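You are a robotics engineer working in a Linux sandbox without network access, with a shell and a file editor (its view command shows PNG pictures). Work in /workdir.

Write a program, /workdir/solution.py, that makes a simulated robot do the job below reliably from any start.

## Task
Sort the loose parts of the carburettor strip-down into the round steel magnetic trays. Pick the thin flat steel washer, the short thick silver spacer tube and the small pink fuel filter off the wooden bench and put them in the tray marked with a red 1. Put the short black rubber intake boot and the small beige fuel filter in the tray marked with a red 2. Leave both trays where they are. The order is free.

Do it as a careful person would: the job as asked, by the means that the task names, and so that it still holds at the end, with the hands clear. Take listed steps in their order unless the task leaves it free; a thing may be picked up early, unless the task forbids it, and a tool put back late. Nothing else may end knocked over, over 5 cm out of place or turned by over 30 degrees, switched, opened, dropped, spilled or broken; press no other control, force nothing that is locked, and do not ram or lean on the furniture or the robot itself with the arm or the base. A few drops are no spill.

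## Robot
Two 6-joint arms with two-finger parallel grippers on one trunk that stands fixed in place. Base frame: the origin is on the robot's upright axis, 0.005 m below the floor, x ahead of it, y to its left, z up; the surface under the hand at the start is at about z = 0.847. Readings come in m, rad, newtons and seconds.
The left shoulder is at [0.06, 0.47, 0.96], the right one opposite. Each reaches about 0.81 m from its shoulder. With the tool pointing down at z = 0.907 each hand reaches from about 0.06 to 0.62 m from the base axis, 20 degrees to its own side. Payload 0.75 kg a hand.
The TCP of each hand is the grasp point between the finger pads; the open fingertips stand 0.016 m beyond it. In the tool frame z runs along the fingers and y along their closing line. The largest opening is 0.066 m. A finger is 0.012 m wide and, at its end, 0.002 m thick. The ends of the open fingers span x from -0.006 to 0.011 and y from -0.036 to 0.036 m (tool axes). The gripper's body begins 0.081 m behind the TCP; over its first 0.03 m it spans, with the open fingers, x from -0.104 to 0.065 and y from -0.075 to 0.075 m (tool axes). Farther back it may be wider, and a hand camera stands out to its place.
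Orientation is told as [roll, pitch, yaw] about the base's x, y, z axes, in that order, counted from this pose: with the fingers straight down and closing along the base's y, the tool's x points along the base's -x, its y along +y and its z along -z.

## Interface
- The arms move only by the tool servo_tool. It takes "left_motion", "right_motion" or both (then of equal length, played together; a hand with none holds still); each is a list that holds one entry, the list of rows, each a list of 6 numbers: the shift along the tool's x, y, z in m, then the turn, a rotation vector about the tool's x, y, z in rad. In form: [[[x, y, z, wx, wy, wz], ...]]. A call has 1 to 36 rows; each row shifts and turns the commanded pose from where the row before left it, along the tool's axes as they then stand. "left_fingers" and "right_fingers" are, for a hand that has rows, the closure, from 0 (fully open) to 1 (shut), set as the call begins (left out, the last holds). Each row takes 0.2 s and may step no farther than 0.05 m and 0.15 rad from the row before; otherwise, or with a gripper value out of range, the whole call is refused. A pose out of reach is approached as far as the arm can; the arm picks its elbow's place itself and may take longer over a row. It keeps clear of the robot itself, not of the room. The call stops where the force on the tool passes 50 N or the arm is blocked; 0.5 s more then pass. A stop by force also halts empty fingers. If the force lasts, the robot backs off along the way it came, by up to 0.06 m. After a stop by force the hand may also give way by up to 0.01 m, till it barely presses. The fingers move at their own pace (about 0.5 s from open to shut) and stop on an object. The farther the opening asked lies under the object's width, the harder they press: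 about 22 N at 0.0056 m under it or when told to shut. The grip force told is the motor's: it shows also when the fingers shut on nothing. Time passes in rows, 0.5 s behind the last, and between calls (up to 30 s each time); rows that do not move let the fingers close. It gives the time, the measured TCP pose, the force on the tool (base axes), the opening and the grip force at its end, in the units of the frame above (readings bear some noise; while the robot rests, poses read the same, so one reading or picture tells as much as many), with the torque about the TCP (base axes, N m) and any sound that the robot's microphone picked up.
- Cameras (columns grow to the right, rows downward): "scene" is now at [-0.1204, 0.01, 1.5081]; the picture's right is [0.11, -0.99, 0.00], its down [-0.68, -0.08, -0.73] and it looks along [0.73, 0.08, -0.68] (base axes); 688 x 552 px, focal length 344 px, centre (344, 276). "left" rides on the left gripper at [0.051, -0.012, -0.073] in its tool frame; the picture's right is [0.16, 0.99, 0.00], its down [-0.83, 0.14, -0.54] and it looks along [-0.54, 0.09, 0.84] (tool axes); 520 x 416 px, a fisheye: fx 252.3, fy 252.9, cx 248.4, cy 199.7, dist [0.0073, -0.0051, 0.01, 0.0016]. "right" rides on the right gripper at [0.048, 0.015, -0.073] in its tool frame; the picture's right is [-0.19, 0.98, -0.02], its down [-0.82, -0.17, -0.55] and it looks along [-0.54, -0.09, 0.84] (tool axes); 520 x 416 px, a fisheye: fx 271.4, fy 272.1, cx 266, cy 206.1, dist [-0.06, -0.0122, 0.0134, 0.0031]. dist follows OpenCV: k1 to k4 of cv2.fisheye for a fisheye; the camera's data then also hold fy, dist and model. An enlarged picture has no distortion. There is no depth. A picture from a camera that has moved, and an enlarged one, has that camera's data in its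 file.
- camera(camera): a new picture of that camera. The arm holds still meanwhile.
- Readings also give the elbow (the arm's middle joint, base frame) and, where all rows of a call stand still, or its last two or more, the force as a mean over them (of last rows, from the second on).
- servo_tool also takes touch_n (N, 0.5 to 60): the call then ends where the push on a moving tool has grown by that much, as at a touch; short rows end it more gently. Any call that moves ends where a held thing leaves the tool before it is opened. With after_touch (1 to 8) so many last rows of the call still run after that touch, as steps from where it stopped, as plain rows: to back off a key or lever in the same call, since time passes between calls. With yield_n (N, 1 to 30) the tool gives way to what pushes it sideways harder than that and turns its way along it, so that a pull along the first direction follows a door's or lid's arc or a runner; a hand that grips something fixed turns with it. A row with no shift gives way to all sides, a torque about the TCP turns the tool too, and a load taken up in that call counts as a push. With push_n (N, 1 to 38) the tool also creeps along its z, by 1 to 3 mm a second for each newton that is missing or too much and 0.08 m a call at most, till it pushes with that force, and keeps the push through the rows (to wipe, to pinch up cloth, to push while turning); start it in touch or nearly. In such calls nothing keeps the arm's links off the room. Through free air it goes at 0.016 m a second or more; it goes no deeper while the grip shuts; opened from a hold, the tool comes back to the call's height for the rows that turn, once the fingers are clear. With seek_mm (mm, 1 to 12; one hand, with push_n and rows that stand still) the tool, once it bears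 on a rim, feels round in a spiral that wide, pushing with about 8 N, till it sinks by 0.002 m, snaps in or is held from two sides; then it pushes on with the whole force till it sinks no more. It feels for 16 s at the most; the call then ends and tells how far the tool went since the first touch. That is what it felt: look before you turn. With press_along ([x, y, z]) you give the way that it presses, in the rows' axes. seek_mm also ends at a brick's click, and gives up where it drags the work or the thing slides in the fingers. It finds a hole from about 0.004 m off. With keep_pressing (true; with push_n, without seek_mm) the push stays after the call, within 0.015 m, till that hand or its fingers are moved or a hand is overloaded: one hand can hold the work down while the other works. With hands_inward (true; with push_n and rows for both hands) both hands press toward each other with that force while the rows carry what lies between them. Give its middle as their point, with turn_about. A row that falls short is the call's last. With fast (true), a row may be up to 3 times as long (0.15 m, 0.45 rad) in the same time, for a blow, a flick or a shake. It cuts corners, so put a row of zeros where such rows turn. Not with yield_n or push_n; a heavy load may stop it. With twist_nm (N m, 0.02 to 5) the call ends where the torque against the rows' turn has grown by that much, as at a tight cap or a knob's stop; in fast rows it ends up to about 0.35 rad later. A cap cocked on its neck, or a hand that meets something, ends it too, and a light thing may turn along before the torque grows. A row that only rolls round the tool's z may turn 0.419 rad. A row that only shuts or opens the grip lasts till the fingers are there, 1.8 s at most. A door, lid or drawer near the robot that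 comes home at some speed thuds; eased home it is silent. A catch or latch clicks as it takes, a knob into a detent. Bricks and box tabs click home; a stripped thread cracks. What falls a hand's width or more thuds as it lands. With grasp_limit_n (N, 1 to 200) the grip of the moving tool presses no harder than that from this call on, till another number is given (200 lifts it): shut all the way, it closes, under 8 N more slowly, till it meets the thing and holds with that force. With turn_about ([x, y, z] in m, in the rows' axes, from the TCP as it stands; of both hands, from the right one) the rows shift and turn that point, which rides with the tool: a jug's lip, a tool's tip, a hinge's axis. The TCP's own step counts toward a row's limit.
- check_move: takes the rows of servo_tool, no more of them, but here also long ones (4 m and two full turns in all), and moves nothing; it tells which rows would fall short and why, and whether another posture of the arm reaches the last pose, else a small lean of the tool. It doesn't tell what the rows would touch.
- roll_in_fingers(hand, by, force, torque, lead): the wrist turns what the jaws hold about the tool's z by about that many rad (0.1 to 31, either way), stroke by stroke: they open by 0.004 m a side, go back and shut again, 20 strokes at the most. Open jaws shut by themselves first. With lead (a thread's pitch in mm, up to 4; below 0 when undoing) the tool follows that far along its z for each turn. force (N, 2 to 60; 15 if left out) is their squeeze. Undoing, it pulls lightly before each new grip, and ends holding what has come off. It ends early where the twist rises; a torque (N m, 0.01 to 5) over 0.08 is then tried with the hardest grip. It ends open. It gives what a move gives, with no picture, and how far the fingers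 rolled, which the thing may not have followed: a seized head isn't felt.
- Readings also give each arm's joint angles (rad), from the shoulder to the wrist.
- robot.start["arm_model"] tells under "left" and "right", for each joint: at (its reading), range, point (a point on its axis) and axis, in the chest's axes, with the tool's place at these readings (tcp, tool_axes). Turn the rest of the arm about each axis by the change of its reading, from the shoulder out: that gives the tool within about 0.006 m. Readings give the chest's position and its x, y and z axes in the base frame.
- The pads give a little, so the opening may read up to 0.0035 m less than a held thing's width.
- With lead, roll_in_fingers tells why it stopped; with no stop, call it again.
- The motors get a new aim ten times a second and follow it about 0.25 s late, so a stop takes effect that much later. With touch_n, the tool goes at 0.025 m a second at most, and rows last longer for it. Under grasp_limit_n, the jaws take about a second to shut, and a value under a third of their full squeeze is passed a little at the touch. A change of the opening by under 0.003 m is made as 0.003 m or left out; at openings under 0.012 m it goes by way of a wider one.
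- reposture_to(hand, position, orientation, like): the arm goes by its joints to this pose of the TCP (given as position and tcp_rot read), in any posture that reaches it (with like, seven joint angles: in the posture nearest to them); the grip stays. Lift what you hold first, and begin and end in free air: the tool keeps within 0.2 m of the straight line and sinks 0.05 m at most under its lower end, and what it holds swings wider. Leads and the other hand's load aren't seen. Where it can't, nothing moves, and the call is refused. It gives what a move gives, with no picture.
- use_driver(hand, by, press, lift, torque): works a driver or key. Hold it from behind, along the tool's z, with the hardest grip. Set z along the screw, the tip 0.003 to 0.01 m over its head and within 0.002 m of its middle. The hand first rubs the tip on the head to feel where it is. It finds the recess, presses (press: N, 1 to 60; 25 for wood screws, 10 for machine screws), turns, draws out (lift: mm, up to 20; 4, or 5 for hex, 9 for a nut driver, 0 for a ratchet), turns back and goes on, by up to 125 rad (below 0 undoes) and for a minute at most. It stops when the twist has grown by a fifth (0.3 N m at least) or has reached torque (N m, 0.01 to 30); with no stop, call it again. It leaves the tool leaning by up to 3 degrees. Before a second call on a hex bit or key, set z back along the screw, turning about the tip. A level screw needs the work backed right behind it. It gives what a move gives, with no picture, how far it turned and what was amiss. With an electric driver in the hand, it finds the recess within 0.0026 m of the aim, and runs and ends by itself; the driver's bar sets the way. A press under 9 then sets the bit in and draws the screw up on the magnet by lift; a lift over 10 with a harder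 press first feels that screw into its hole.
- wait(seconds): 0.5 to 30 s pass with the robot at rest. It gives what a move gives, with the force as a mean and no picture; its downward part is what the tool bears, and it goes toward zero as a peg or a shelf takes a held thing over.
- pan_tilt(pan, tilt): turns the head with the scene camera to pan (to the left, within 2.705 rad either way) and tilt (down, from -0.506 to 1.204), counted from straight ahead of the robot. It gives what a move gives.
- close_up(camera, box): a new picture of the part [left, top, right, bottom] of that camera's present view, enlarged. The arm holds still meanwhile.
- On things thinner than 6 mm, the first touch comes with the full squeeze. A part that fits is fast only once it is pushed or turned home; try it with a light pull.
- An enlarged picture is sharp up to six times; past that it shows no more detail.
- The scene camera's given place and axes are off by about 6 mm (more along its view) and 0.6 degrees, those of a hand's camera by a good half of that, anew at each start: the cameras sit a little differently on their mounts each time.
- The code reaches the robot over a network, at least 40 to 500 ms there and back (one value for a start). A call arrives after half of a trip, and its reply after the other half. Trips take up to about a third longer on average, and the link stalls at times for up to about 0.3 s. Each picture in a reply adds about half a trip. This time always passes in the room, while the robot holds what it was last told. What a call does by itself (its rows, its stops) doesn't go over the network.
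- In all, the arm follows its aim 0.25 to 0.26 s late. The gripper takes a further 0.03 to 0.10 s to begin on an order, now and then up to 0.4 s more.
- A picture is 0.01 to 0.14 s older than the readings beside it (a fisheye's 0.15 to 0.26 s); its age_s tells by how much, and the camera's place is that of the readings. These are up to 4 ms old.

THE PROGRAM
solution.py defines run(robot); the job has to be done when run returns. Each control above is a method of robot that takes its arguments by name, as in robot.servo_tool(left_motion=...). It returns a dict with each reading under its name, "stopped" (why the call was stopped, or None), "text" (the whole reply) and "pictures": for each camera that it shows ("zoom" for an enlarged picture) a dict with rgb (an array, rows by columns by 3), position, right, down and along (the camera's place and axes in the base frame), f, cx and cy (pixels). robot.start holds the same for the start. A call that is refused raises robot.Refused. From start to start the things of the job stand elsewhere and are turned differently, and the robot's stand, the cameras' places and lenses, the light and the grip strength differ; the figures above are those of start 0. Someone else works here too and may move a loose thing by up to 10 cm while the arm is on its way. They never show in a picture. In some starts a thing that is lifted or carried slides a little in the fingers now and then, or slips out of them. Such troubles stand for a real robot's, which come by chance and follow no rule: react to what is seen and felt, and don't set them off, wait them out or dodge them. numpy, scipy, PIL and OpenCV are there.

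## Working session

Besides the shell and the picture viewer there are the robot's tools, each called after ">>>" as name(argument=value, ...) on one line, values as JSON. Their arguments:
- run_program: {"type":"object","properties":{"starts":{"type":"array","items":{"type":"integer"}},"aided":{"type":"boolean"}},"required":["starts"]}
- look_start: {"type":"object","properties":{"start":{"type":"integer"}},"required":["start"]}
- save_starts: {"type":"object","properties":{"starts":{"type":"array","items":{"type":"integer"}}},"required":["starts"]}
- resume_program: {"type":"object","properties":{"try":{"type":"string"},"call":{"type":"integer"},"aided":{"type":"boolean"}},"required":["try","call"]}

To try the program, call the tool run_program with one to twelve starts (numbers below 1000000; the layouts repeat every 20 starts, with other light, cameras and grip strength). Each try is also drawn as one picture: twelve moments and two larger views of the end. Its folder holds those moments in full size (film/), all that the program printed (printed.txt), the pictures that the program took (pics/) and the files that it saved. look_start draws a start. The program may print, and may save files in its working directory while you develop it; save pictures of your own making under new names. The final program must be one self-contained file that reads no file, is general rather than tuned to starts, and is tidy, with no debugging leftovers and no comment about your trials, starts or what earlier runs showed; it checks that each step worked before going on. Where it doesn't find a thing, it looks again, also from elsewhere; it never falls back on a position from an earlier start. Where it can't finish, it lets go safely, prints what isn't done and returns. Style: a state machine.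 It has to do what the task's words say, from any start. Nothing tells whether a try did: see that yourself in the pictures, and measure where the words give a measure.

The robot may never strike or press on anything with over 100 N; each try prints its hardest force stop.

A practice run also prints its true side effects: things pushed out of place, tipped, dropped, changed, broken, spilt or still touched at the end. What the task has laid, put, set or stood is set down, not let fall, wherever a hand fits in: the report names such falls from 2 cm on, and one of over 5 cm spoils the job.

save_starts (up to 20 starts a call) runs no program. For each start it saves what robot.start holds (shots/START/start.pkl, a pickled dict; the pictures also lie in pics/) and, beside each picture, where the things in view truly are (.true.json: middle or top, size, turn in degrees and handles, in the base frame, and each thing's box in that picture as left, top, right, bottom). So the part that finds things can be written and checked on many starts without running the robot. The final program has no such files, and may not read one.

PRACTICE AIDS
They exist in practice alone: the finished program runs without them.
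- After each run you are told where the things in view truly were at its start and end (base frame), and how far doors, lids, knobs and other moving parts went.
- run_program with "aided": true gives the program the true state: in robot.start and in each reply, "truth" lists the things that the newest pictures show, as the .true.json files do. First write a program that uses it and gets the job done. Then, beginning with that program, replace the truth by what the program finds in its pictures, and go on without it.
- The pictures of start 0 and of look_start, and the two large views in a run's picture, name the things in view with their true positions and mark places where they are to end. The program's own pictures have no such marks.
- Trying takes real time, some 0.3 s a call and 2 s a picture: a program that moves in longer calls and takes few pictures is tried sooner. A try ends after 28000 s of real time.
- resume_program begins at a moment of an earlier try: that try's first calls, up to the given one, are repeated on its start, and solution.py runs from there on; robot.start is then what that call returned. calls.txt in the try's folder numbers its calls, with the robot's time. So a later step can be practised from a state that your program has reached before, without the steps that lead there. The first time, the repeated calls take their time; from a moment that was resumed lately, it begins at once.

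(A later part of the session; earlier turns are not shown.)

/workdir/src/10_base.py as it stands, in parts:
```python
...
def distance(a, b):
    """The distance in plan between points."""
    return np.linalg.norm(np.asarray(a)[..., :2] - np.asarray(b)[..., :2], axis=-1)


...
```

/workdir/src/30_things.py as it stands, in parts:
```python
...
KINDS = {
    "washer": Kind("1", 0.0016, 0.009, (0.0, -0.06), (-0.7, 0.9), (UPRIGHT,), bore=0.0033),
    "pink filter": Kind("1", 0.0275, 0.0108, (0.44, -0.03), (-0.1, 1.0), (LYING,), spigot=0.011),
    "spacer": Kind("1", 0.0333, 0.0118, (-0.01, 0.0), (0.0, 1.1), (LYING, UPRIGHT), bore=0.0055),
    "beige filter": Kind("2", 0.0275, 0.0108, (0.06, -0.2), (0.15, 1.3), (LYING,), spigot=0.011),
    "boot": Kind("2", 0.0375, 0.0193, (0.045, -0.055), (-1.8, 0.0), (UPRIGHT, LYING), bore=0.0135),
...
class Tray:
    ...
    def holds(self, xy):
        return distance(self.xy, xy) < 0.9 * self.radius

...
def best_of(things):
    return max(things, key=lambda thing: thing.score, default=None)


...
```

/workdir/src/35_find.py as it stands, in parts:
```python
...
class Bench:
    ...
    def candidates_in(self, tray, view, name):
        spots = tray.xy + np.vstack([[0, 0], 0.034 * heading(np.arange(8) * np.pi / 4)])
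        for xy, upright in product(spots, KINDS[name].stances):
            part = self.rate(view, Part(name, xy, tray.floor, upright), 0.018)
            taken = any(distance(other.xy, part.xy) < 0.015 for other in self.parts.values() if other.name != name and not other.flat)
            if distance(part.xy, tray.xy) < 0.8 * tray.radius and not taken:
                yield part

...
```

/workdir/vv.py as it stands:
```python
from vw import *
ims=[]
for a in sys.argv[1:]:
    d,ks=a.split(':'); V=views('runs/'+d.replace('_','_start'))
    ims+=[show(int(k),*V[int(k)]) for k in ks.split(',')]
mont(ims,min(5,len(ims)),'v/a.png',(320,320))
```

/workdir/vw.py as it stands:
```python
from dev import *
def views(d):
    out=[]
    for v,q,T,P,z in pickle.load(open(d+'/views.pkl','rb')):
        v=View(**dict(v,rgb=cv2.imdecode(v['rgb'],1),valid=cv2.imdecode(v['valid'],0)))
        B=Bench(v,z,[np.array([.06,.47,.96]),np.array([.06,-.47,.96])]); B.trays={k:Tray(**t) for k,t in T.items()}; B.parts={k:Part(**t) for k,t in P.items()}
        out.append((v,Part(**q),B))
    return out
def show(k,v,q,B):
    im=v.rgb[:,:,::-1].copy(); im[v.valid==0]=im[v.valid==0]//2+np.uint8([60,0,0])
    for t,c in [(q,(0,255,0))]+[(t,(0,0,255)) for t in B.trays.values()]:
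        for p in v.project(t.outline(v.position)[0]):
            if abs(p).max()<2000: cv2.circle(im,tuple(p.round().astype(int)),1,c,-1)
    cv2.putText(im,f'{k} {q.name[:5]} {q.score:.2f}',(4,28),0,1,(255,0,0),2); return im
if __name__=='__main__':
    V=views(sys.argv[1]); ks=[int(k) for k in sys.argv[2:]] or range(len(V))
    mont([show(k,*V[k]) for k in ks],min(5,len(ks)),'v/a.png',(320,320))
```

View /workdir/v/a.png

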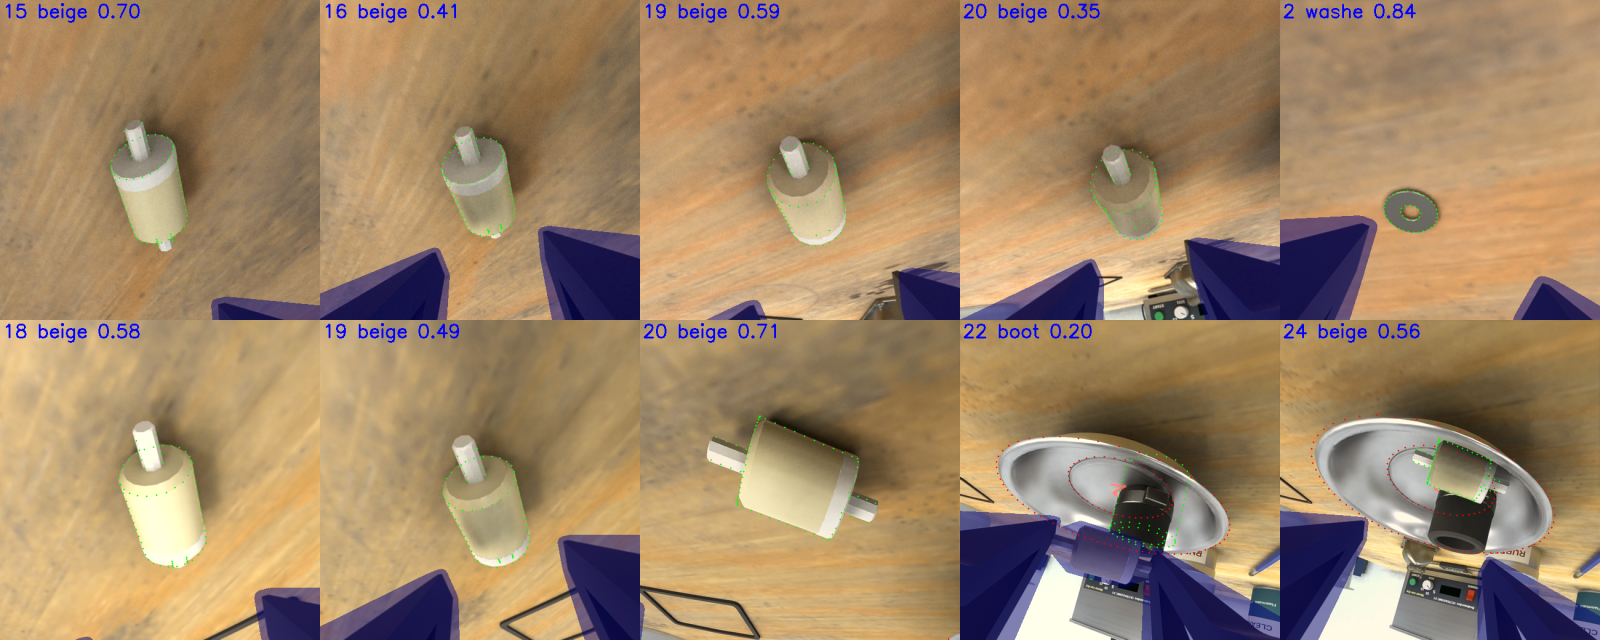

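```bash
cd /workdir && for s in 10 12; do echo "-- $s"; sed '/APPROACH . pink/,$d' runs/012_start$s/log.txt | grep -e GRASP -e lower -e bear -e holding -e rescale -e 'confirm [0-9]' -e CARRY -e 'survey' | cut -c1-130; done; python3 vv.py 012_10:1,2,3,5,6,7,8,9 012_12:1,3
```

```text
-- 10
== survey -> MEASURE 
  confirm 0 washer True 0.86 [-0.9 -0.1]
== approach -> GRASP l washer p0 tw-60 r0.580 w17+4 c11.7
  confirm 1 washer True 0.84 [ 0.2 -0. ]
  lower 86.4 [-1.6 -0.2 -5.9][ 0.   0.2 -0.2] lag[ -1.   -1.4 -15.7] F[-0.3, -0.7, -5.0]
  bear [ 0.7  0.8 -0.8][-0.6 -0.5 -0.1] lag[ -0.3  -0.6 -15.7] F[23.1, -18.2, 8.7]
  rescale 0.988 z0.869 wash@0.506,0.106 pink@0.455,0.220 spac@0.444,0.152 beig@0.575,-0.248 boot@0.276,-0.212
!!   holding False 92.9 0.0 25.8
  confirm 2 washer True 0.53 [ 1.  -0.2]
== approach -> GRASP l washer p0 tw-60 r0.578 w17+4 c15.9
  confirm 3 washer True 0.84 [-0.2 -0.1]
  lower 115.8 [-1.7  0.1 -4.2][0.2 0.3 0.1] lag[ -3.    0.9 -13.8] F[23.3, -18.8, 8.6]
  bear [-0.1  0.1  0.1][0. 0. 0.] lag[ -3.1   0.9 -13.8] F[23.4, -20.0, 8.5]
== grasp -> CARRY opening 0.0166
== survey -> CHOOSE z0.869 s0.97 1234 pink0.82@0.454,0.221 spac0.77@0.444,0.153 beig0.68@0.575,-0.248 boot0.76@0.276,-0.212 wash0.
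  confirm 4 washer True 0.88 [-0.7 -0. ]
== approach -> GRASP l washer p0 tw-75 r0.565 w17+8 c6.2
  confirm 5 washer True 0.85 [ 0.1 -0.1]
  lower 183.0 [-1.  -1.1  0.5][ 0.1 -0.1 -0.3] lag[ -3.8  -1.6 -30. ] F[25.4, -22.4, 0.8]
  bear [-0.4  0.3 -3.4][-1.1 -0.3  0. ] lag[ -4.2  -1.3 -30. ] F[19.1, -16.0, 8.4]
!!   holding False 192.7 0.0 4.1
  confirm 6 washer True 0.89 [-0.  -0.1]
== approach -> GRASP l washer p5 tw-76 r0.561 w17+8 c5.6
  confirm 7 washer True 0.87 [0.  0.1]
  lower 218.5 [-2.7 -0.1  0.6][0.2 0.2 0.3] lag[ -2.8  -1.4 -23.3] F[20.5, -16.9, 2.1]
  bear [ 0.2  0.5 -4.8][-0.7 -0.2 -0. ] lag[ -2.6  -0.8 -23.3] F[17.7, -14.3, 9.4]
!!   holding False 228.6 0.0 0.0
  confirm 8 washer True 0.89 [-3.2  1.5]
== approach -> GRASP l washer p5 tw-77 r0.557 w17+8 c5.5
  confirm 9 washer True 0.87 [0.  0.1]
  lower 253.4 [-1.3  0.4  0.8][-0.5 -0.2  0. ] lag[ -3.1   2.4 -20.5] F[12.1, -7.8, 0.3]
  bear [ 0.7  0.1 -3.5][-0.7 -0.1  0.1] lag[ -2.4   2.6 -20.5] F[-0.5, 0.8, 5.3]
== grasp -> CARRY opening 0.0156
  lower 283.0 [-0.5  0.6 -0.1][ 0.  -0.2 -0. ] lag[-2.2  0.6 -2.3] F[1.9, -3.4, 6.5]
  bear [ 1.4  0.1 -6.1][-0.1 -0.3  0. ] lag[-0.8  0.7 -2.3] F[5.0, -8.3, 12.5]
  confirm 10 washer True 0.55 [ 1.1 -1.5]
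-- 12
== survey -> MEASURE 
  confirm 0 washer True 0.82 [ 0.  -0.2]
== approach -> GRASP l washer p25 tw0 r0.523 w19+8 c8.5
  confirm 1 washer True 0.81 [ 0.7 -0.1]
  lower 55.0 [-1.6 -0.2  0.1][ 0.3 -0.1 -0.1] lag[ -0.6  -0.5 -27.9] F[4.6, -3.2, -3.5]
  bear [  0.5   0.7 -11.2][-0.3 -1.5 -0. ] lag[ -0.1   0.2 -27.9] F[15.1, -9.0, 7.2]
  rescale 1.035 z0.925 wash@0.583,0.136 pink@0.725,0.193 spac@0.472,0.208 beig@0.677,-0.269 boot@0.549,-0.196
!!   holding False 63.7 0.0 0.1
  confirm 2 washer True 0.84 [ 12.  -13.2]
== approach -> GRASP l washer p25 tw0 r0.553 w19+8 c10.5
  confirm 3 washer True 0.83 [0.3 0. ]
  lower 78.6 [-0.3  0.4 -4.1][-0.2  0.  -0.1] lag[-0.8  1.6 -9.6] F[21.3, -12.6, 13.1]
  bear [-0.1  0.1  0. ][ 0.1 -0.3  0. ] lag[-0.8  1.7 -9.6] F[1.1, 0.0, 8.3]
== grasp -> CARRY opening 0.0167
  lower 107.4 [-1.4  0.2  1.3][-0.1  0.1 -0.1] lag[-5.1  0.8 -9. ] F[-15.7, 18.0, -3.9]
  bear [ 5.9  0.4 -5.2][ 0.  -1.7  0. ] lag[ 0.8  1.3 -9. ] F[7.7, -8.8, 12.9]
  confirm 4 washer True 0.56 [ 2.4 -4.4]
```

View /workdir/v/a.png

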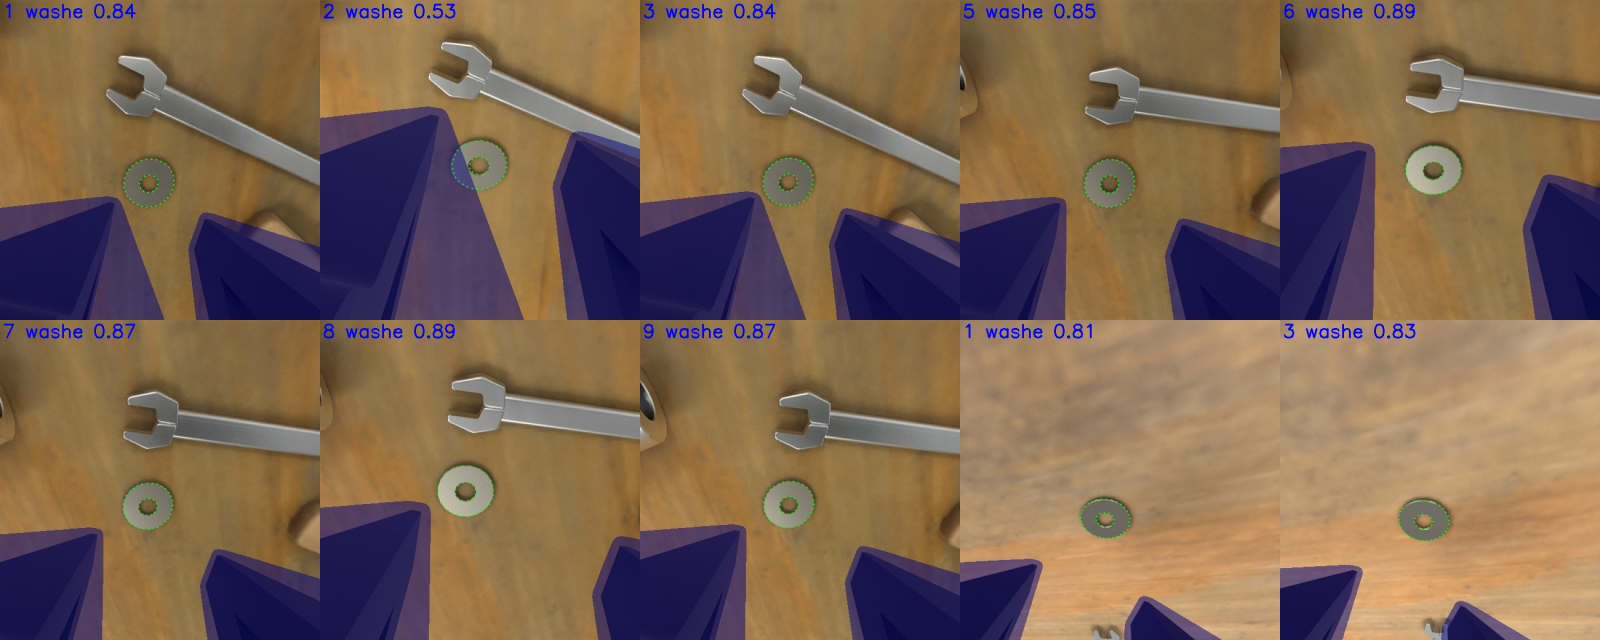

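```bash
cd /workdir && cat > t23.py <<'E'
from vw import *
from collections import defaultdict
F=defaultdict(list); T=defaultdict(list)
for d in sys.argv[1:]:
    seen=None
    for k,(v,q,B) in enumerate(views(d)[:26]):
        if q.base-B.z<.005: continue
        T[q.name].append(q.score)
        if seen is not None and np.allclose(seen,v.position): continue
        seen=v.position; t=min(B.trays.values(),key=lambda t:distance(t.xy,q.xy))
        for n in KINDS:
            if n in B.parts and not t.holds(B.parts[n].xy):
                p=best_of(B.candidates_in(t,v,n)); F[n].append((round(float(p.score),2) if p else 0,d[-2:],k))
for n in KINDS: print(n,'true',np.round(np.percentile(T[n],[0,10,25,50]),2),'false',len(F[n]),sorted(F[n])[-4:])
E
time python3 t23.py runs/012_start{7,8,9,10,13}
```

```text
washer true [0.04 0.3  0.39 0.53] false 7 [(0.28, 't8', 17), (0.28, 't8', 20), (0.35, '13', 21), (0.42, '10', 25)]
pink filter true [0.38 0.46 0.51 0.55] false 15 [(0.12, 't8', 2), (0.13, '10', 10), (0.13, '13', 17), (0.17, 't8', 21)]
spacer true [0.47 0.51 0.57 0.64] false 25 [(0.42, 't7', 6), (0.42, 't7', 10), (0.44, 't9', 2), (0.51, 't8', 21)]
beige filter true [0.32 0.49 0.53 0.57] false 25 [(0.33, '10', 10), (0.33, '10', 14), (0.33, 't7', 14), (0.33, 't7', 20)]
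boot true [0.73 0.74 0.75 0.76] false 29 [(0.39, 't7', 2), (0.4, 't7', 14), (0.4, 't7', 20), (0.4, 't9', 12)]
real	1m8.326s
user	1m8.848s
sys	0m0.260s
```

```bash
cd /workdir; ls; wc -l src/*.py; cat src/10_base.py src/20_bench.py
```

```text
dev.py
ed.py
exp1.py
exp2.py
exp3.py
mk.sh
mont.py
overlay.py
pics
runs
shots
solution.py
src
start0
t1.py
t10.py
t11.py
t12.py
t13.py
t14.py
t15.py
t16.py
t17.py
t18.py
t19.py
t2.py
t20.py
t21.py
t22.py
t23.py
t3.py
t4.py
t5.py
t6.py
t7.py
t8.py
t9.py
tr.py
v
vv.py
vw.py
   99 src/10_base.py
  147 src/20_bench.py
  288 src/30_things.py
  175 src/35_find.py
  256 src/40_arm.py
  109 src/50_survey.py
  172 src/60_plan.py
  311 src/70_job.py
 1557 total
from collections import Counter
from contextlib import suppress
from dataclasses import dataclass, replace
from enum import Enum, auto
from functools import cached_property
from itertools import product

import cv2
import numpy as np
from scipy import ndimage
from scipy.optimize import least_squares, minimize
from scipy.spatial.transform import Rotation

HANDS = ("left", "right")
UP = np.array([0.0, 0.0, 1.0])
FINGERS_DOWN = np.diag([-1.0, 1.0, -1.0])
MAX_OPENING = 0.066


def about_z(angle):
    c, s = np.cos(angle), np.sin(angle)
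    return np.array([[c, -s, 0], [s, c, 0], [0, 0, 1]])


def turned_by(rotation_vector):
    return Rotation.from_rotvec(rotation_vector).as_matrix()


def rotation_vector(matrix):
    return Rotation.from_matrix(matrix).as_rotvec()


def heading(angle):
    return np.stack([np.cos(angle), np.sin(angle)], axis=-1)


def bearing(vector):
    return np.arctan2(vector[1], vector[0])


def wrapped(angle, period=2 * np.pi):
    return (angle + period / 2) % period - period / 2


def distance(a, b):
    """The distance in plan between points."""
    return np.linalg.norm(np.asarray(a)[..., :2] - np.asarray(b)[..., :2], axis=-1)


@dataclass(frozen=True, eq=False)
class Pose:
    """Where a hand's TCP is; the columns of axes are the tool's axes."""

    position: np.ndarray
    axes: np.ndarray

    def moved(self, by):
        return Pose(self.position + by, self.axes)

    def at_height(self, z):
        return Pose(np.append(self.position[:2], z), self.axes)

    def place(self, points):
        return self.position + np.asarray(points) @ self.axes.T


class View:
    """A picture without distortion and the pose of the camera that took it."""

    def __init__(self, rgb, lens, axes, position, valid=None):
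        self.rgb, self.lens, self.axes, self.position = rgb, lens, axes, position
        self.valid = np.ones(rgb.shape[:2], np.uint8) if valid is None else valid

    @classmethod
    def of(cls, picture):
        f = picture["f"]
        lens = np.array([[f, 0, picture["cx"] - 0.5], [0, f, picture["cy"] - 0.5], [0, 0, 1]])
        axes = Rotation.from_matrix([picture[k] for k in ("right", "down", "along")]).as_matrix()
        return cls(np.ascontiguousarray(picture["rgb"], np.uint8), lens, axes, np.array(picture["position"], float))

    def remove_cast(self, tint):
        gains = np.exp([-tint[0], 0, -tint[1]] + np.sum(tint) / 3).astype(np.float32)
        self.rgb = np.clip((self.rgb + np.float32(12)) * gains - 12, 0, 255).astype(np.uint8)

    def depth(self, points):
        return (np.asarray(points) - self.position) @ self.axes[2]

    def project(self, points):
        seen = (np.asarray(points) - self.position) @ (self.lens @ self.axes).T
        return seen[..., :2] / np.maximum(seen[..., 2:], 1e-3)

    def rays(self, pixels):
        pixels = np.asarray(pixels, float)
        full = np.concatenate([pixels, np.ones_like(pixels[..., :1])], axis=-1)
        return full @ np.linalg.inv(self.lens @ self.axes).T

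    def at_height(self, pixels, z):
        rays = self.rays(pixels)
        return self.position + rays * (z - self.position[2]) / np.minimum(rays[..., 2:], -1e-3)


def blur(image, sigma):
    return cv2.GaussianBlur(image, (0, 0), sigma)


def masked_blur(image, mask, sigma):
    weight = mask.astype(np.float32)
    return blur(image * weight[..., None], sigma) / (blur(weight, sigma)[..., None] + 1e-6)


def colours(rgb):
    """Log brightness, log red over green and log blue over green."""
    red, green, blue = np.moveaxis(np.log(np.asarray(rgb, np.float32) + 12), -1, 0)
    return np.stack([(red + green + blue) / 3, red - green, blue - green], axis=-1)


def filled_hulls(shape, clouds, margin):
    """A mask of the convex hulls of these clouds of pixels, widened by margin."""
    mask = np.zeros(shape, np.uint8)
    for cloud in clouds:
        hull = cv2.convexHull(np.int32(np.rint(np.clip(cloud, -1e4, 1e4))))
        cv2.fillConvexPoly(mask, hull, 1)
        cv2.polylines(mask, [hull], True, 1, int(2 * margin) + 1)
    return mask > 0


class Plan:
    """A view redrawn from straight above, true to scale at height z."""

    def __init__(self, view, centre, half, z, cell):
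        self.view, self.z, self.cell, self.corner = view, z, cell, np.asarray(centre[:2]) - half
        size = int(2 * half / cell)
        steps = np.arange(size) * cell
        self.points = np.dstack([*np.meshgrid(self.corner[0] + steps, self.corner[1] + steps), np.full((size, size), z)])
        pixels = view.project(self.points).astype(np.float32)
        pixels[view.depth(self.points) < 0.01] = -1
        pixels_per_cell = cell * view.lens[0, 0] / np.linalg.norm(np.append(centre[:2], z) - view.position)
        self.rgb = cv2.remap(blur(view.rgb, 0.4 * pixels_per_cell), pixels, None, cv2.INTER_LINEAR)
        self.valid = cv2.erode(cv2.remap(view.valid, pixels, None, cv2.INTER_NEAREST), np.ones((5, 5), np.uint8)) > 0
        self.colour = colours(self.rgb)

    def place(self, cells):
        return self.corner + self.cell * np.asarray(cells)

    def cells(self, points):
        return (np.asarray(points)[..., :2] - self.corner) / self.cell

    def cells_behind(self, points):
        return self.cells(self.view.at_height(self.view.project(points), self.z))

    def covered_by(self, things, margin):
        return filled_hulls(self.valid.shape, [self.cells_behind(thing.hull()) for thing in things], margin / self.cell)

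    @cached_property
    def against_wood(self):
        """How grey (0 wood, 1 neutral), how bright and how red each cell is beside the wood around it."""
        tint = self.colour[..., 1:]
        warm = self.valid & (tint[..., 0] - tint[..., 1] > 0.2) & (self.rgb[..., 0] > 60)
        usual = np.median(tint[warm], axis=0) if warm.any() else np.array([0.2, -0.3])
        woody = warm & (tint @ usual > 0.55 * usual @ usual)
        small = max(2, int(len(woody) * self.cell / 0.008))
        sums = [cv2.resize(blur(cv2.resize(layer, (small, small), interpolation=cv2.INTER_AREA), 4), woody.shape)
                for layer in (self.colour * woody[..., None], woody.astype(np.float32))]
        wood = (sums[0] + 1e-3 * np.append(5, usual).astype(np.float32)) / (sums[1][..., None] + 1e-3)
        strength = np.maximum(np.linalg.norm(wood[..., 1:], axis=-1), 0.05)
        grey = 1 - (tint * wood[..., 1:]).sum(axis=-1) / strength ** 2
        red = (tint[..., 1] * wood[..., 1] - tint[..., 0] * wood[..., 2]) / strength
        return grey, self.colour[..., 0] - wood[..., 0], red

    def not_wood(self):
        grey, bright, red = self.against_wood
        return self.valid & ((blur(grey, 1) > 0.75) | (bright > 0.33) | (bright < -0.7) | (np.abs(red) > 0.22))

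    def grain(self):
        """The fine pattern of the bare wood, and where there is bare wood."""
        grey, bright, _ = self.against_wood
        bare = self.valid & (blur(grey, 1.5) < 0.75) & (np.abs(bright) < 0.5)
        bare = cv2.erode(bare.astype(np.uint8), np.ones((5, 5), np.uint8)) > 0
        logs = np.log(self.rgb.astype(np.float32) + 30)
        return (masked_blur(logs, bare, 1.0) - masked_blur(logs, bare, 5)) * bare[..., None], bare


def match_grain(scene, view, z, cell, slack):
    """Pairs of bench points: where view's pose puts a patch of wood, and where the scene camera sees it."""
    height = view.position[2] - z
    centre = view.position[:2] + 0.5 * max(height, 0.12) * view.axes[2, :2]
    reach, side = int(slack / cell) + 2, 14
    half = np.clip(1.3 * height, 0.13, 0.3) + reach * cell
    ours, theirs = Plan(view, centre, half, z, cell), Plan(scene, centre, half, z, cell)
    (patches, bare), (field, known) = ours.grain(), theirs.grain()
    here, there = [], []
    spots = range(reach + side, len(bare) - reach - side, side)
    for row in spots:
        for col in spots:
            box = np.s_[row - side:row + side, col - side:col + side]
            if bare[box].mean() < 0.85 or not known[box].any():
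                continue
            window = field[row - side - reach:row + side + reach, col - side - reach:col + side + reach]
            fit = cv2.matchTemplate(window, patches[box], cv2.TM_CCORR_NORMED)
            _, best, _, (x, y) = cv2.minMaxLoc(fit)
            if 0.45 < best < 0.999 and 0 < min(x, y) and max(x, y) < 2 * reach:
                before, after = fit[[y, y - 1], [x - 1, x]], fit[[y, y + 1], [x + 1, x]]
                between = 0.5 * (before - after) / np.minimum(before + after - 2 * best, -1e-6)
                here.append((col - 0.5, row - 0.5))
                there.append(between + here[-1] + (x - reach, y - reach))
    if len(here) < 8:
        return np.zeros((0, 2)), np.zeros((0, 2))
    _, agree = cv2.findHomography(np.float32(here), np.float32(there), cv2.RANSAC, 2.0)
    agree = agree.ravel() > 0
    return ours.place(here)[agree], ours.place(there)[agree]


def pose_from_pairs(view, z, here, there):
    """The view with the pose that brings the pairs together. The scene's map may be slightly stretched."""
    rays = np.column_stack([here, np.full(len(here), z)]) - view.position
    spread = there - there.mean(axis=0)
    noise = 0.0002 + 0.001 * np.linalg.norm(rays, axis=1, keepdims=True)
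    doubt = np.array([0.1, 0.1, 0.1, 0.04, 0.04, 0.04, 0.01, 0.01])

    def misfit(change):
        turn, shift, (a, b) = np.split(change * doubt, [3, 6])
        eye, turned = view.position + shift, rays @ turned_by(turn).T
        hits = eye[:2] + turned[:, :2] * (z - eye[2]) / turned[:, 2:]
        return np.append((hits - there - spread @ [[a, b], [b, -a]]) / noise, change)

    change = least_squares(misfit, np.zeros(8), loss="soft_l1").x * doubt
    return View(view.rgb, view.lens, view.axes @ turned_by(change[:3]).T, view.position + change[3:6], view.valid)


def localise(scene, view, z, slack):
    """A hand's view with its true pose over the bench, found from the wood's grain; None if that fails."""
    height = view.position[2] - z
    fine = max(0.0007, height / 220)
    for cell, search, needed in ((2 * fine, slack, 10), (fine, 8 * fine, 18), (fine, 2 * fine, 18)):
        here, there = match_grain(scene, view, z, cell, search)
        if len(here) < needed:
            return None
        view = pose_from_pairs(view, z, here, there)
    return view


def cast_against(scene, view, z):
    """The tint that a hand's view has beyond the scene camera's, from the wood that both see."""
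    ours, theirs = (Plan(each, view.position, 0.25, z, 0.004) for each in (view, scene))
    both = ours.grain()[1] & theirs.grain()[1]
    return np.median((ours.colour - theirs.colour)[both, 1:], axis=0) if both.any() else np.zeros(2)
```

```bash
cd /workdir; cat src/30_things.py src/35_find.py
```

```text
@dataclass(frozen=True)
class Kind:
    """A round part at its usual size: a body with a bore or a spigot at each end, its look, and its tray.

    The tint is counted from bare steel and the shades from the wood around the part.
    """

    tray: str
    length: float
    radius: float
    tint: tuple
    shades: tuple
    stances: tuple
    bore: float = 0.0
    spigot: float = 0.0


UPRIGHT, LYING = True, False
TRAYS = ("1", "2")
SPIGOT_RADIUS = 0.003
KINDS = {
    "washer": Kind("1", 0.0016, 0.009, (0.0, -0.06), (-0.7, 0.9), (UPRIGHT,), bore=0.0033),
    "pink filter": Kind("1", 0.0275, 0.0108, (0.44, -0.03), (-0.1, 1.0), (LYING,), spigot=0.011),
    "spacer": Kind("1", 0.0333, 0.0118, (-0.01, 0.0), (0.0, 1.1), (LYING, UPRIGHT), bore=0.0055),
    "beige filter": Kind("2", 0.0275, 0.0108, (0.06, -0.2), (0.15, 1.3), (LYING,), spigot=0.011),
    "boot": Kind("2", 0.0375, 0.0193, (0.045, -0.055), (-1.8, 0.0), (UPRIGHT, LYING), bore=0.0135),
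}


def arc(centre, first, second, radius, count, span=2 * np.pi):
    """Points on a circle, and the step from each to the next."""
    angles = ((np.arange(count) + 0.5) * span / count)[:, None]
    points = centre + radius * (np.cos(angles) * first + np.sin(angles) * second)
    return points, radius * span / count * (np.cos(angles) * second - np.sin(angles) * first)


def line(start, end, count):
    """Points on a straight edge, and the step from each to the next."""
    step = (np.asarray(end) - start) / count
    return start + (np.arange(count)[:, None] + 0.5) * step, np.tile(step, (count, 1))


def joined(edges):
    return tuple(np.concatenate(column) for column in zip(*edges))


@dataclass(frozen=True, eq=False)
class Part:
    name: str
    xy: np.ndarray
    base: float
    upright: bool
    yaw: float = 0.0
    size: float = 1.0
    score: float = 0.0

    @property
    def radius(self):
        return self.size * KINDS[self.name].radius

    @property
    def length(self):
        return self.size * KINDS[self.name].length

    @property
    def spigot(self):
        return self.size * KINDS[self.name].spigot

    @property
    def height(self):
        return self.length if self.upright else 2 * self.radius

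    @property
    def centre(self):
        return np.append(self.xy, self.base + self.height / 2)

    @property
    def axis(self):
        return UP if self.upright else np.append(heading(self.yaw), 0)

    @property
    def flat(self):
        return self.height < 0.004

    def hull(self):
        """Points all over the part's surface."""
        first = np.append(heading(self.yaw + np.pi / 2), 0)
        rings = [(along * self.length, self.radius) for along in np.linspace(-0.5, 0.5, 5)]
        rings += [(way * (self.length / 2 + self.spigot), SPIGOT_RADIUS) for way in (-1, 1)]
        return np.concatenate([arc(self.centre + along * self.axis, first, np.cross(self.axis, first), radius, 18)[0]
                               for along, radius in rings])

    def top_over(self, points):
        """The height of the part's top over these points in plan; zero beside it."""
        along, across = np.abs(np.moveaxis((points[..., :2] - self.xy) @ about_z(self.yaw)[:2, :2], -1, 0))
        if self.upright:
            return (self.base + self.height) * (np.hypot(along, across) < self.radius)
        radius = np.select([along < self.length / 2, along < self.length / 2 + self.spigot], [self.radius, SPIGOT_RADIUS])
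        return (self.centre[2] + np.sqrt(np.abs(radius ** 2 - across ** 2))) * (across < radius)

    def outline(self, eye):
        """The edges that show from eye."""
        centre, half, radius = self.centre, self.length / 2, self.radius
        axis = self.axis if self.axis @ (eye - centre) > 0 else -self.axis
        beyond = axis @ (eye - centre) - half
        toward = eye - centre - (beyond + half) * axis
        aside = np.linalg.norm(toward)
        toward /= aside
        side = np.cross(axis, toward)
        near, far = centre + half * axis, centre - half * axis
        bore = self.size * KINDS[self.name].bore
        if self.flat:
            return joined([arc(centre, side, toward, radius, 32), arc(centre, side, toward, bore, 12)])
        edges = [arc(near, side, toward, radius, 24, 2 * np.pi if beyond > 0 else np.pi),
                 arc(far, side, toward, radius, 12, np.pi)]
        if bore and beyond > 0.25 * aside:
            edges.append(arc(near, side, toward, bore, 16))
        for way in (side, -side):
            edges.append(line(near + radius * way, far + radius * way, 10))
            if self.spigot:
                hidden = np.clip(radius * beyond / aside, 0, self.spigot)
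                for root, out, start in ((near, axis, 0), (far, -axis, hidden)):
                    root = root + SPIGOT_RADIUS * way
                    edges.append(line(root + start * out, root + self.spigot * out, 4))
        return joined(edges)


@dataclass(frozen=True, eq=False)
class Tray:
    xy: np.ndarray
    base: float
    size: float = 1.0
    depth: float = 0.0235
    score: float = 0.0

    @property
    def radius(self):
        return 0.074 * self.size

    @property
    def floor(self):
        return self.base + 0.0115 * self.size

    @property
    def centre(self):
        return np.append(self.xy, self.floor + self.depth * self.size)

    def holds(self, xy):
        return distance(self.xy, xy) < 0.9 * self.radius

    def hull(self):
        x, y, _ = np.eye(3)
        rings = ((self.centre[2], 1), (self.floor, 0.85), (self.base, 0.6))
        return np.concatenate([arc(np.append(self.xy, z), x, y, share * self.radius, 32)[0] for z, share in rings])

    def top_over(self, points):
        return np.interp(distance(points, self.xy) / self.radius, [0.7, 0.92, 1.02],
                         [self.floor, self.centre[2], self.centre[2]], right=0)

    def outline(self, eye):
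        """The rim and the ring pressed into the floor."""
        x, y, _ = np.eye(3)
        return joined([arc(self.centre, x, y, self.radius, 64),
                       arc(np.append(self.xy, self.floor), x, y, 0.515 * self.radius, 40)])


class Edges:
    """The edges in the part of a view around a point, seen square on."""

    def __init__(self, view, centre, half, cell):
        along = centre - view.position
        distance = np.linalg.norm(along)
        along = along / distance
        right = np.cross(view.axes[1], along)
        right /= np.linalg.norm(right)
        axes = np.array([right, np.cross(along, right), along])
        middle = int(half / cell)
        lens = np.array([[distance / cell, 0, middle], [0, distance / cell, middle], [0, 0, 1]])
        warp = lens @ axes @ np.linalg.inv(view.lens @ view.axes)
        size = (2 * middle + 1,) * 2
        rgb = cv2.warpPerspective(view.rgb, warp, size, flags=cv2.INTER_CUBIC)
        valid = cv2.erode(cv2.warpPerspective(view.valid, warp, size, flags=cv2.INTER_NEAREST), np.ones((7, 7), np.uint8))
        self.view, self.cell = View(rgb, lens, axes, view.position, valid), cell
        down, across = np.gradient(blur(colours(rgb), 0.8), axis=(0, 1))
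        self.tensor = np.stack([(a * b).sum(axis=-1) * valid for a, b in ((across, across), (across, down), (down, down))])

    @staticmethod
    def strength(tensor, direction):
        """From 0 to 1: how clear an edge there is that runs in this direction."""
        xx, xy, yy = tensor
        c, s = np.cos(direction), np.sin(direction)
        along = c * c * xx + 2 * c * s * xy + s * s * yy
        contrast = np.maximum(np.sqrt(np.maximum(xx + yy - 5 * along, 0)) - 0.008, 0)
        return contrast / (contrast + 0.025)

    def trace(self, thing):
        points, steps = thing.outline(self.view.position)
        pixels = self.view.project(points)
        steps = self.view.project(points + steps / 2) - self.view.project(points - steps / 2)
        lengths = np.linalg.norm(steps, axis=1)
        return pixels, np.arctan2(steps[:, 1], steps[:, 0]), lengths / lengths.sum()

    def support(self, thing):
        """The share of a thing's outline that lies on edges."""
        pixels, directions, weights = self.trace(thing)
        return weights @ self.strength([sample(layer, pixels) for layer in self.tensor], directions)

    def search(self, variants, slack):
        """The best few of these variants of a thing, each slid by up to slack to where it fits."""
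        maps = np.stack([blur(cv2.dilate(self.strength(self.tensor, k * np.pi / 12), np.ones((3, 3))), 1) for k in range(12)])
        shifts = 2 * np.arange(-int(slack / self.cell / 2), int(slack / self.cell / 2) + 1)
        last, found = maps.shape[1] - 1, []
        for thing in variants:
            pixels, directions, weights = self.trace(thing)
            x, y = np.rint(pixels).astype(int).T[:, :, None, None]
            layer = np.rint(directions * 12 / np.pi).astype(int)[:, None, None] % 12
            scores = np.tensordot(weights, maps[layer, np.clip(y + shifts[:, None], 0, last), np.clip(x + shifts, 0, last)], 1)
            row, col = np.unravel_index(scores.argmax(), scores.shape)
            pixel = self.view.project(thing.centre) + (shifts[col], shifts[row])
            found.append(replace(thing, xy=self.view.at_height(pixel, thing.centre[2])[:2], score=scores.max()))
        return sorted(found, key=lambda thing: -thing.score)[:3]

    def refine(self, thing, **steps):
        """The thing with its place and the named measures adjusted to the edges."""
        def changed(by):
            measures = {name: getattr(thing, name) + step * amount for (name, step), amount in zip(steps.items(), by[2:])}
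            return replace(thing, xy=thing.xy + 2 * self.cell * by[:2], **measures)

        def cost(by):
            trial = changed(by)
            return 3 * max(0, abs(trial.size - thing.size) - 0.05) - self.support(trial)

        count = 2 + len(steps)
        best = minimize(cost, np.zeros(count), method="Nelder-Mead",
                        options={"initial_simplex": np.eye(count + 1, count, -1), "xatol": 0.05, "fatol": 0.002})
        return replace(changed(best.x), score=-best.fun)


def sample(image, pixels):
    return ndimage.map_coordinates(image, [pixels[..., 1], pixels[..., 0]], order=1)


def best_of(things):
    return max(things, key=lambda thing: thing.score, default=None)


def fit_part(view, guess, slack):
    """The pose near guess in which the part's outline suits the view best."""
    edges = Edges(view, guess.centre, slack + 0.04, 0.0005)
    yaws = [0.0] if guess.upright else np.radians(np.arange(0, 180, 9))
    variants = [replace(guess, yaw=yaw) for yaw in yaws]
    steps = {"size": 0.04} if guess.upright else {"size": 0.04, "yaw": 0.08}
    return best_of(edges.refine(part, **steps) for part in edges.search(variants, slack))


def fit_tray(view, guess, slack, sizes):
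    edges = Edges(view, guess.centre, slack + 0.11, 0.0008)
    variants = [replace(guess, size=size) for size in sizes]
    return best_of(edges.refine(tray, size=0.015, depth=0.002) for tray in edges.search(variants, slack))


def body_colour(view, part):
    """The median colour of the side of a part that faces up and to the camera."""
    toward = view.position - part.centre
    toward = toward / np.linalg.norm(toward) + UP
    toward -= part.axis * (toward @ part.axis)
    toward /= np.linalg.norm(toward)
    side = np.cross(part.axis, toward)
    if part.upright:
        wall = (part.radius + part.size * KINDS[part.name].bore) / 2
        points = arc(part.centre + UP * part.height / 2, side, toward, wall, 24)[0]
    else:
        ring = arc(part.centre, side, toward, part.radius, 11, np.pi)[0][3:8]
        points = np.concatenate([ring + part.axis * part.length * along for along in np.linspace(-0.25, 0.25, 5)])
    pixels = view.project(points)
    return np.median(colours(np.stack([sample(view.rgb[..., k], pixels) for k in range(3)], axis=-1)), axis=0)


def peaks(image, spacing, least):
    """The cells (column, row) of an image's local maxima, highest first."""
    rows, cols = np.nonzero((image == ndimage.maximum_filter(image, 2 * spacing + 1)) & (image > least))
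    kept = []
    for k in np.argsort(-image[rows, cols]):
        if all(np.hypot(cols[k] - col, rows[k] - row) > spacing for col, row in kept):
            kept.append((cols[k], rows[k]))
    return kept


DIGIT_STROKES = {
    "1": [(-2.9, 5.8), (2, 8.3), (-1.1, -7.3), (-5.1, -7.3), (2.7, -7.3)],
    "2": [(-4.2, 4.8), (-3.3, 7.2), (0, 8.4), (3, 7.2), (3.5, 4.2), (1.6, 0.5), (-5.8, -7.3), (2.9, -7)],
    "3": [(-3, 6.5), (0, 8.5), (3.5, 7), (3, 3.5), (-1, 1), (3, -1), (3, -5), (-1, -8), (-5, -6.5)],
    "4": [(1, -8), (3.5, 8), (-6, -3), (5, -3)],
}


def read_digit(view, tray):
    """The red digit on a tray's floor, or None. The strokes are in mm."""
    plan = Plan(view, tray.xy, 0.05, tray.floor, 0.0007)
    red = plan.colour[..., 1] + plan.colour[..., 2] / 2
    red = np.clip(red - np.median(red), 0, None) * plan.valid
    painted = cv2.matchTemplate(red ** 2, np.ones((40, 40), np.float32), cv2.TM_CCORR) > 2
    matches = []
    for digit, stroke in DIGIT_STROKES.items():
        for angle in np.radians(np.arange(0, 360, 8)):
            corners = 20 + stroke @ about_z(angle)[:2, :2] * 0.001 * tray.size / plan.cell
            drawn = cv2.polylines(np.zeros((160, 160), np.float32), [np.int32(4 * corners)], False, 1, 15)
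            drawn = blur(cv2.resize(drawn, (40, 40), interpolation=cv2.INTER_AREA), 1)
            matches.append((np.max(cv2.matchTemplate(red, drawn, cv2.TM_CCOEFF_NORMED) * painted), digit))
    fit, digit = max(matches)
    return digit if fit > 0.84 else None


def ring_mean(image, cell, inner, outer):
    """The mean over the ring between these radii about each cell."""
    reach = int(outer / cell) + 1
    radius = np.hypot(*np.mgrid[-reach:reach + 1, -reach:reach + 1]) * cell
    ring = (inner <= radius) & (radius <= outer)
    return cv2.filter2D(image.astype(np.float32), -1, ring / ring.sum())


def find_trays(view, centre, half, z):
    """The round steel trays on the bench around centre."""
    plan = Plan(view, centre, half, z + 0.025, 0.004)
    grey = np.clip(plan.against_wood[0], 0, 1) * plan.valid
    steel = ring_mean(grey, plan.cell, 0, 0.06) - ring_mean(grey, plan.cell, 0.085, 0.105)
    trays = [fit_tray(view, Tray(plan.place(cell), z), 0.025, np.linspace(0.85, 1.15, 11)) for cell in peaks(steel, 15, 0.4)]
    return [tray for tray in trays if tray.score > 0.6]


def colour_misfit(kind, tint, shade, on_wood=True):
    """About 1 where a colour stops looking like this kind of part."""
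    allowed = 0.11 + 0.3 * np.abs(kind.tint)
    darkest, lightest = kind.shades
    off_shade = shade - np.clip(shade, darkest if on_wood else darkest - 0.7, lightest)
    return np.sum(((tint - kind.tint) / allowed) ** 2, axis=-1) + (off_shade / 0.12) ** 2


def convincing(parts):
    """The best of these candidates if it is good enough, else None."""
    part = best_of(parts)
    return part if part and part.score > 0.48 else None


class Clutter:
    """The other things on the bench, each taken to be a few times as tall as it is wide."""

    def __init__(self, plan, known):
        edges = np.linalg.norm(np.gradient(plan.colour, axis=(0, 1)), axis=(0, 3)) > 0.11
        mask = (plan.not_wood() | edges & plan.valid) & ~plan.covered_by(known, 0.008)
        self.plan = plan
        self.mask = ndimage.binary_opening(ndimage.binary_closing(mask, np.ones((7, 7))), np.ones((4, 4)))
        width = 2 * plan.cell * ndimage.maximum_filter(ndimage.distance_transform_edt(self.mask), 15)
        self.height = np.minimum(2 * width, 0.2) * ndimage.binary_dilation(self.mask, iterations=2)

    def intrusion(self, points):
        """How deep these points may lie in it. One before bare wood, as the scene camera looks, does not."""
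        depth = self.plan.z + sample(self.height, self.plan.cells(points)) - np.maximum(points[:, 2], self.plan.z)
        return np.max(depth * (sample(self.height, self.plan.cells_behind(points)) > 0), initial=0)


class Bench:
    """What is known of the bench, on the map that the scene camera's picture gives of it."""

    def __init__(self, scene, z, shoulders):
        self.scene, self.z, self.shoulders = scene, z, shoulders
        self.middle = scene.position[:2] + 0.7 * heading(bearing(scene.axes[2]))
        self.trays, self.parts = {}, {}

    @property
    def size(self):
        return np.median([tray.size for tray in self.trays.values()] or [1.0])

    def is_sorted(self, name):
        tray = self.trays.get(KINDS[name].tray)
        return name in self.parts and tray is not None and tray.holds(self.parts[name].xy)

    def note_trays(self, view, centre, half):
        """Enters the trays in view. A known one goes by where it stood before, since parts may cover its digit."""
        for tray in find_trays(view, centre, half, self.z):
            former = [digit for digit, known in self.trays.items() if distance(known.xy, tray.xy) < 0.11]
            digit = former[0] if former else read_digit(view, tray)
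            if former or digit and digit not in self.trays:
                self.trays[digit] = tray

    def note_scene(self, scene):
        """Takes a new survey as the map. A sorted part that it doesn't show is taken to be hidden in its tray."""
        self.scene = scene
        self.note_trays(scene, self.middle, 0.7)
        floors = [Plan(scene, tray.xy, 0.04, tray.floor, 0.002).colour for tray in self.trays.values()]
        if floors:
            scene.remove_cast(np.median(floors, axis=(0, 1, 2))[1:])
        plan = Plan(scene, self.middle, 0.65, self.z, 0.0015)
        for name in KINDS:
            part = self.find(plan, name)
            if part:
                self.parts[name] = part
            elif not self.is_sorted(name):
                self.parts.pop(name, None)
        self.clutter = Clutter(plan, [*self.trays.values(), *self.parts.values()])

    def rescale(self, factor, point, to):
        """Scales the whole map about a point and moves that point to another."""
        def mapped(place):
            return (to + factor * (np.resize(place, 3) - point))[:len(place)]

        self.z = mapped([0, 0, self.z])[2]
        for things in (self.trays, self.parts):
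            for key, thing in things.items():
                things[key] = replace(thing, xy=mapped(thing.xy), base=mapped([0, 0, thing.base])[2], size=factor * thing.size)
        plan = self.clutter.plan
        plan.corner, plan.cell, plan.z = mapped(plan.corner), factor * plan.cell, self.z
        self.scene.position = mapped(self.scene.position)

    def rate(self, view, guess, slack):
        """The part fitted near guess, scored by its outline, its colour and by not belonging to something larger."""
        part = fit_part(view, replace(guess, size=self.size), slack)
        around = Plan(view, part.xy, 0.06, part.base, 0.0012)
        own = around.covered_by([part], 0)
        if not (own & around.valid).any():
            return replace(part, score=0)
        shade, *tint = body_colour(view, part)
        misfit = colour_misfit(KINDS[part.name], np.array(tint), shade - np.median(around.colour[around.valid, 0]),
                               on_wood=part.base == self.z)
        known = [*self.trays.values(), *(other for other in self.parts.values() if other.name != part.name)]
        foreign = around.not_wood() & ~around.covered_by(known, 0.004)
        attached = ndimage.binary_propagation(own, mask=own | foreign) & ~around.covered_by([part], 0.004)
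        return replace(part, score=part.score - 0.1 * misfit - 0.25 * min(1, 3 * attached.sum() / own.sum()))

    def confirm(self, view, part):
        """The part as view shows it at about this place, or None."""
        return convincing([self.rate(view, part, 0.012)])

    def candidates_on_wood(self, plan, name):
        """The part fitted at each patch within reach that has its colour and about its size."""
        kind = KINDS[name]
        alike = np.exp(-colour_misfit(kind, blur(plan.colour, 1)[..., 1:], blur(plan.against_wood[1], 1))) * plan.valid
        beyond = np.hypot(kind.radius, kind.length / 2) + np.array([0.003, 0.011])
        patches = ring_mean(alike, plan.cell, 0, kind.radius) - ring_mean(np.maximum(alike, plan.not_wood()), plan.cell, *beyond)
        patches *= np.min([distance(plan.points, shoulder) for shoulder in self.shoulders], axis=0) < 0.85
        for col, row in peaks(patches, 8, 0.12)[:24 // len(kind.stances)]:
            for upright in kind.stances:
                guess = Part(name, np.zeros(2), self.z, upright)
                xy = plan.view.at_height(plan.view.project(plan.points[row, col]), guess.centre[2])[:2]
                if not any(tray.holds(xy) for tray in self.trays.values()):
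                    yield self.rate(plan.view, replace(guess, xy=xy), 0.004 + kind.length / 2)

    def candidates_in(self, tray, view, name):
        spots = tray.xy + np.vstack([[0, 0], 0.034 * heading(np.arange(8) * np.pi / 4)])
        for xy, upright in product(spots, KINDS[name].stances):
            part = self.rate(view, Part(name, xy, tray.floor, upright), 0.018)
            taken = any(distance(other.xy, part.xy) < 0.015 for other in self.parts.values() if other.name != name and not other.flat)
            if distance(part.xy, tray.xy) < 0.8 * tray.radius and not taken:
                yield part

    def find(self, plan, name):
        """The part where it was, else elsewhere on the wood, else in one of the trays; or None."""
        trays = [self.trays[digit] for digit in TRAYS if digit in self.trays]
        return (name in self.parts and self.confirm(plan.view, self.parts[name])
                or convincing(self.candidates_on_wood(plan, name))
                or convincing(part for tray in trays for part in self.candidates_in(tray, plan.view, name)))
```

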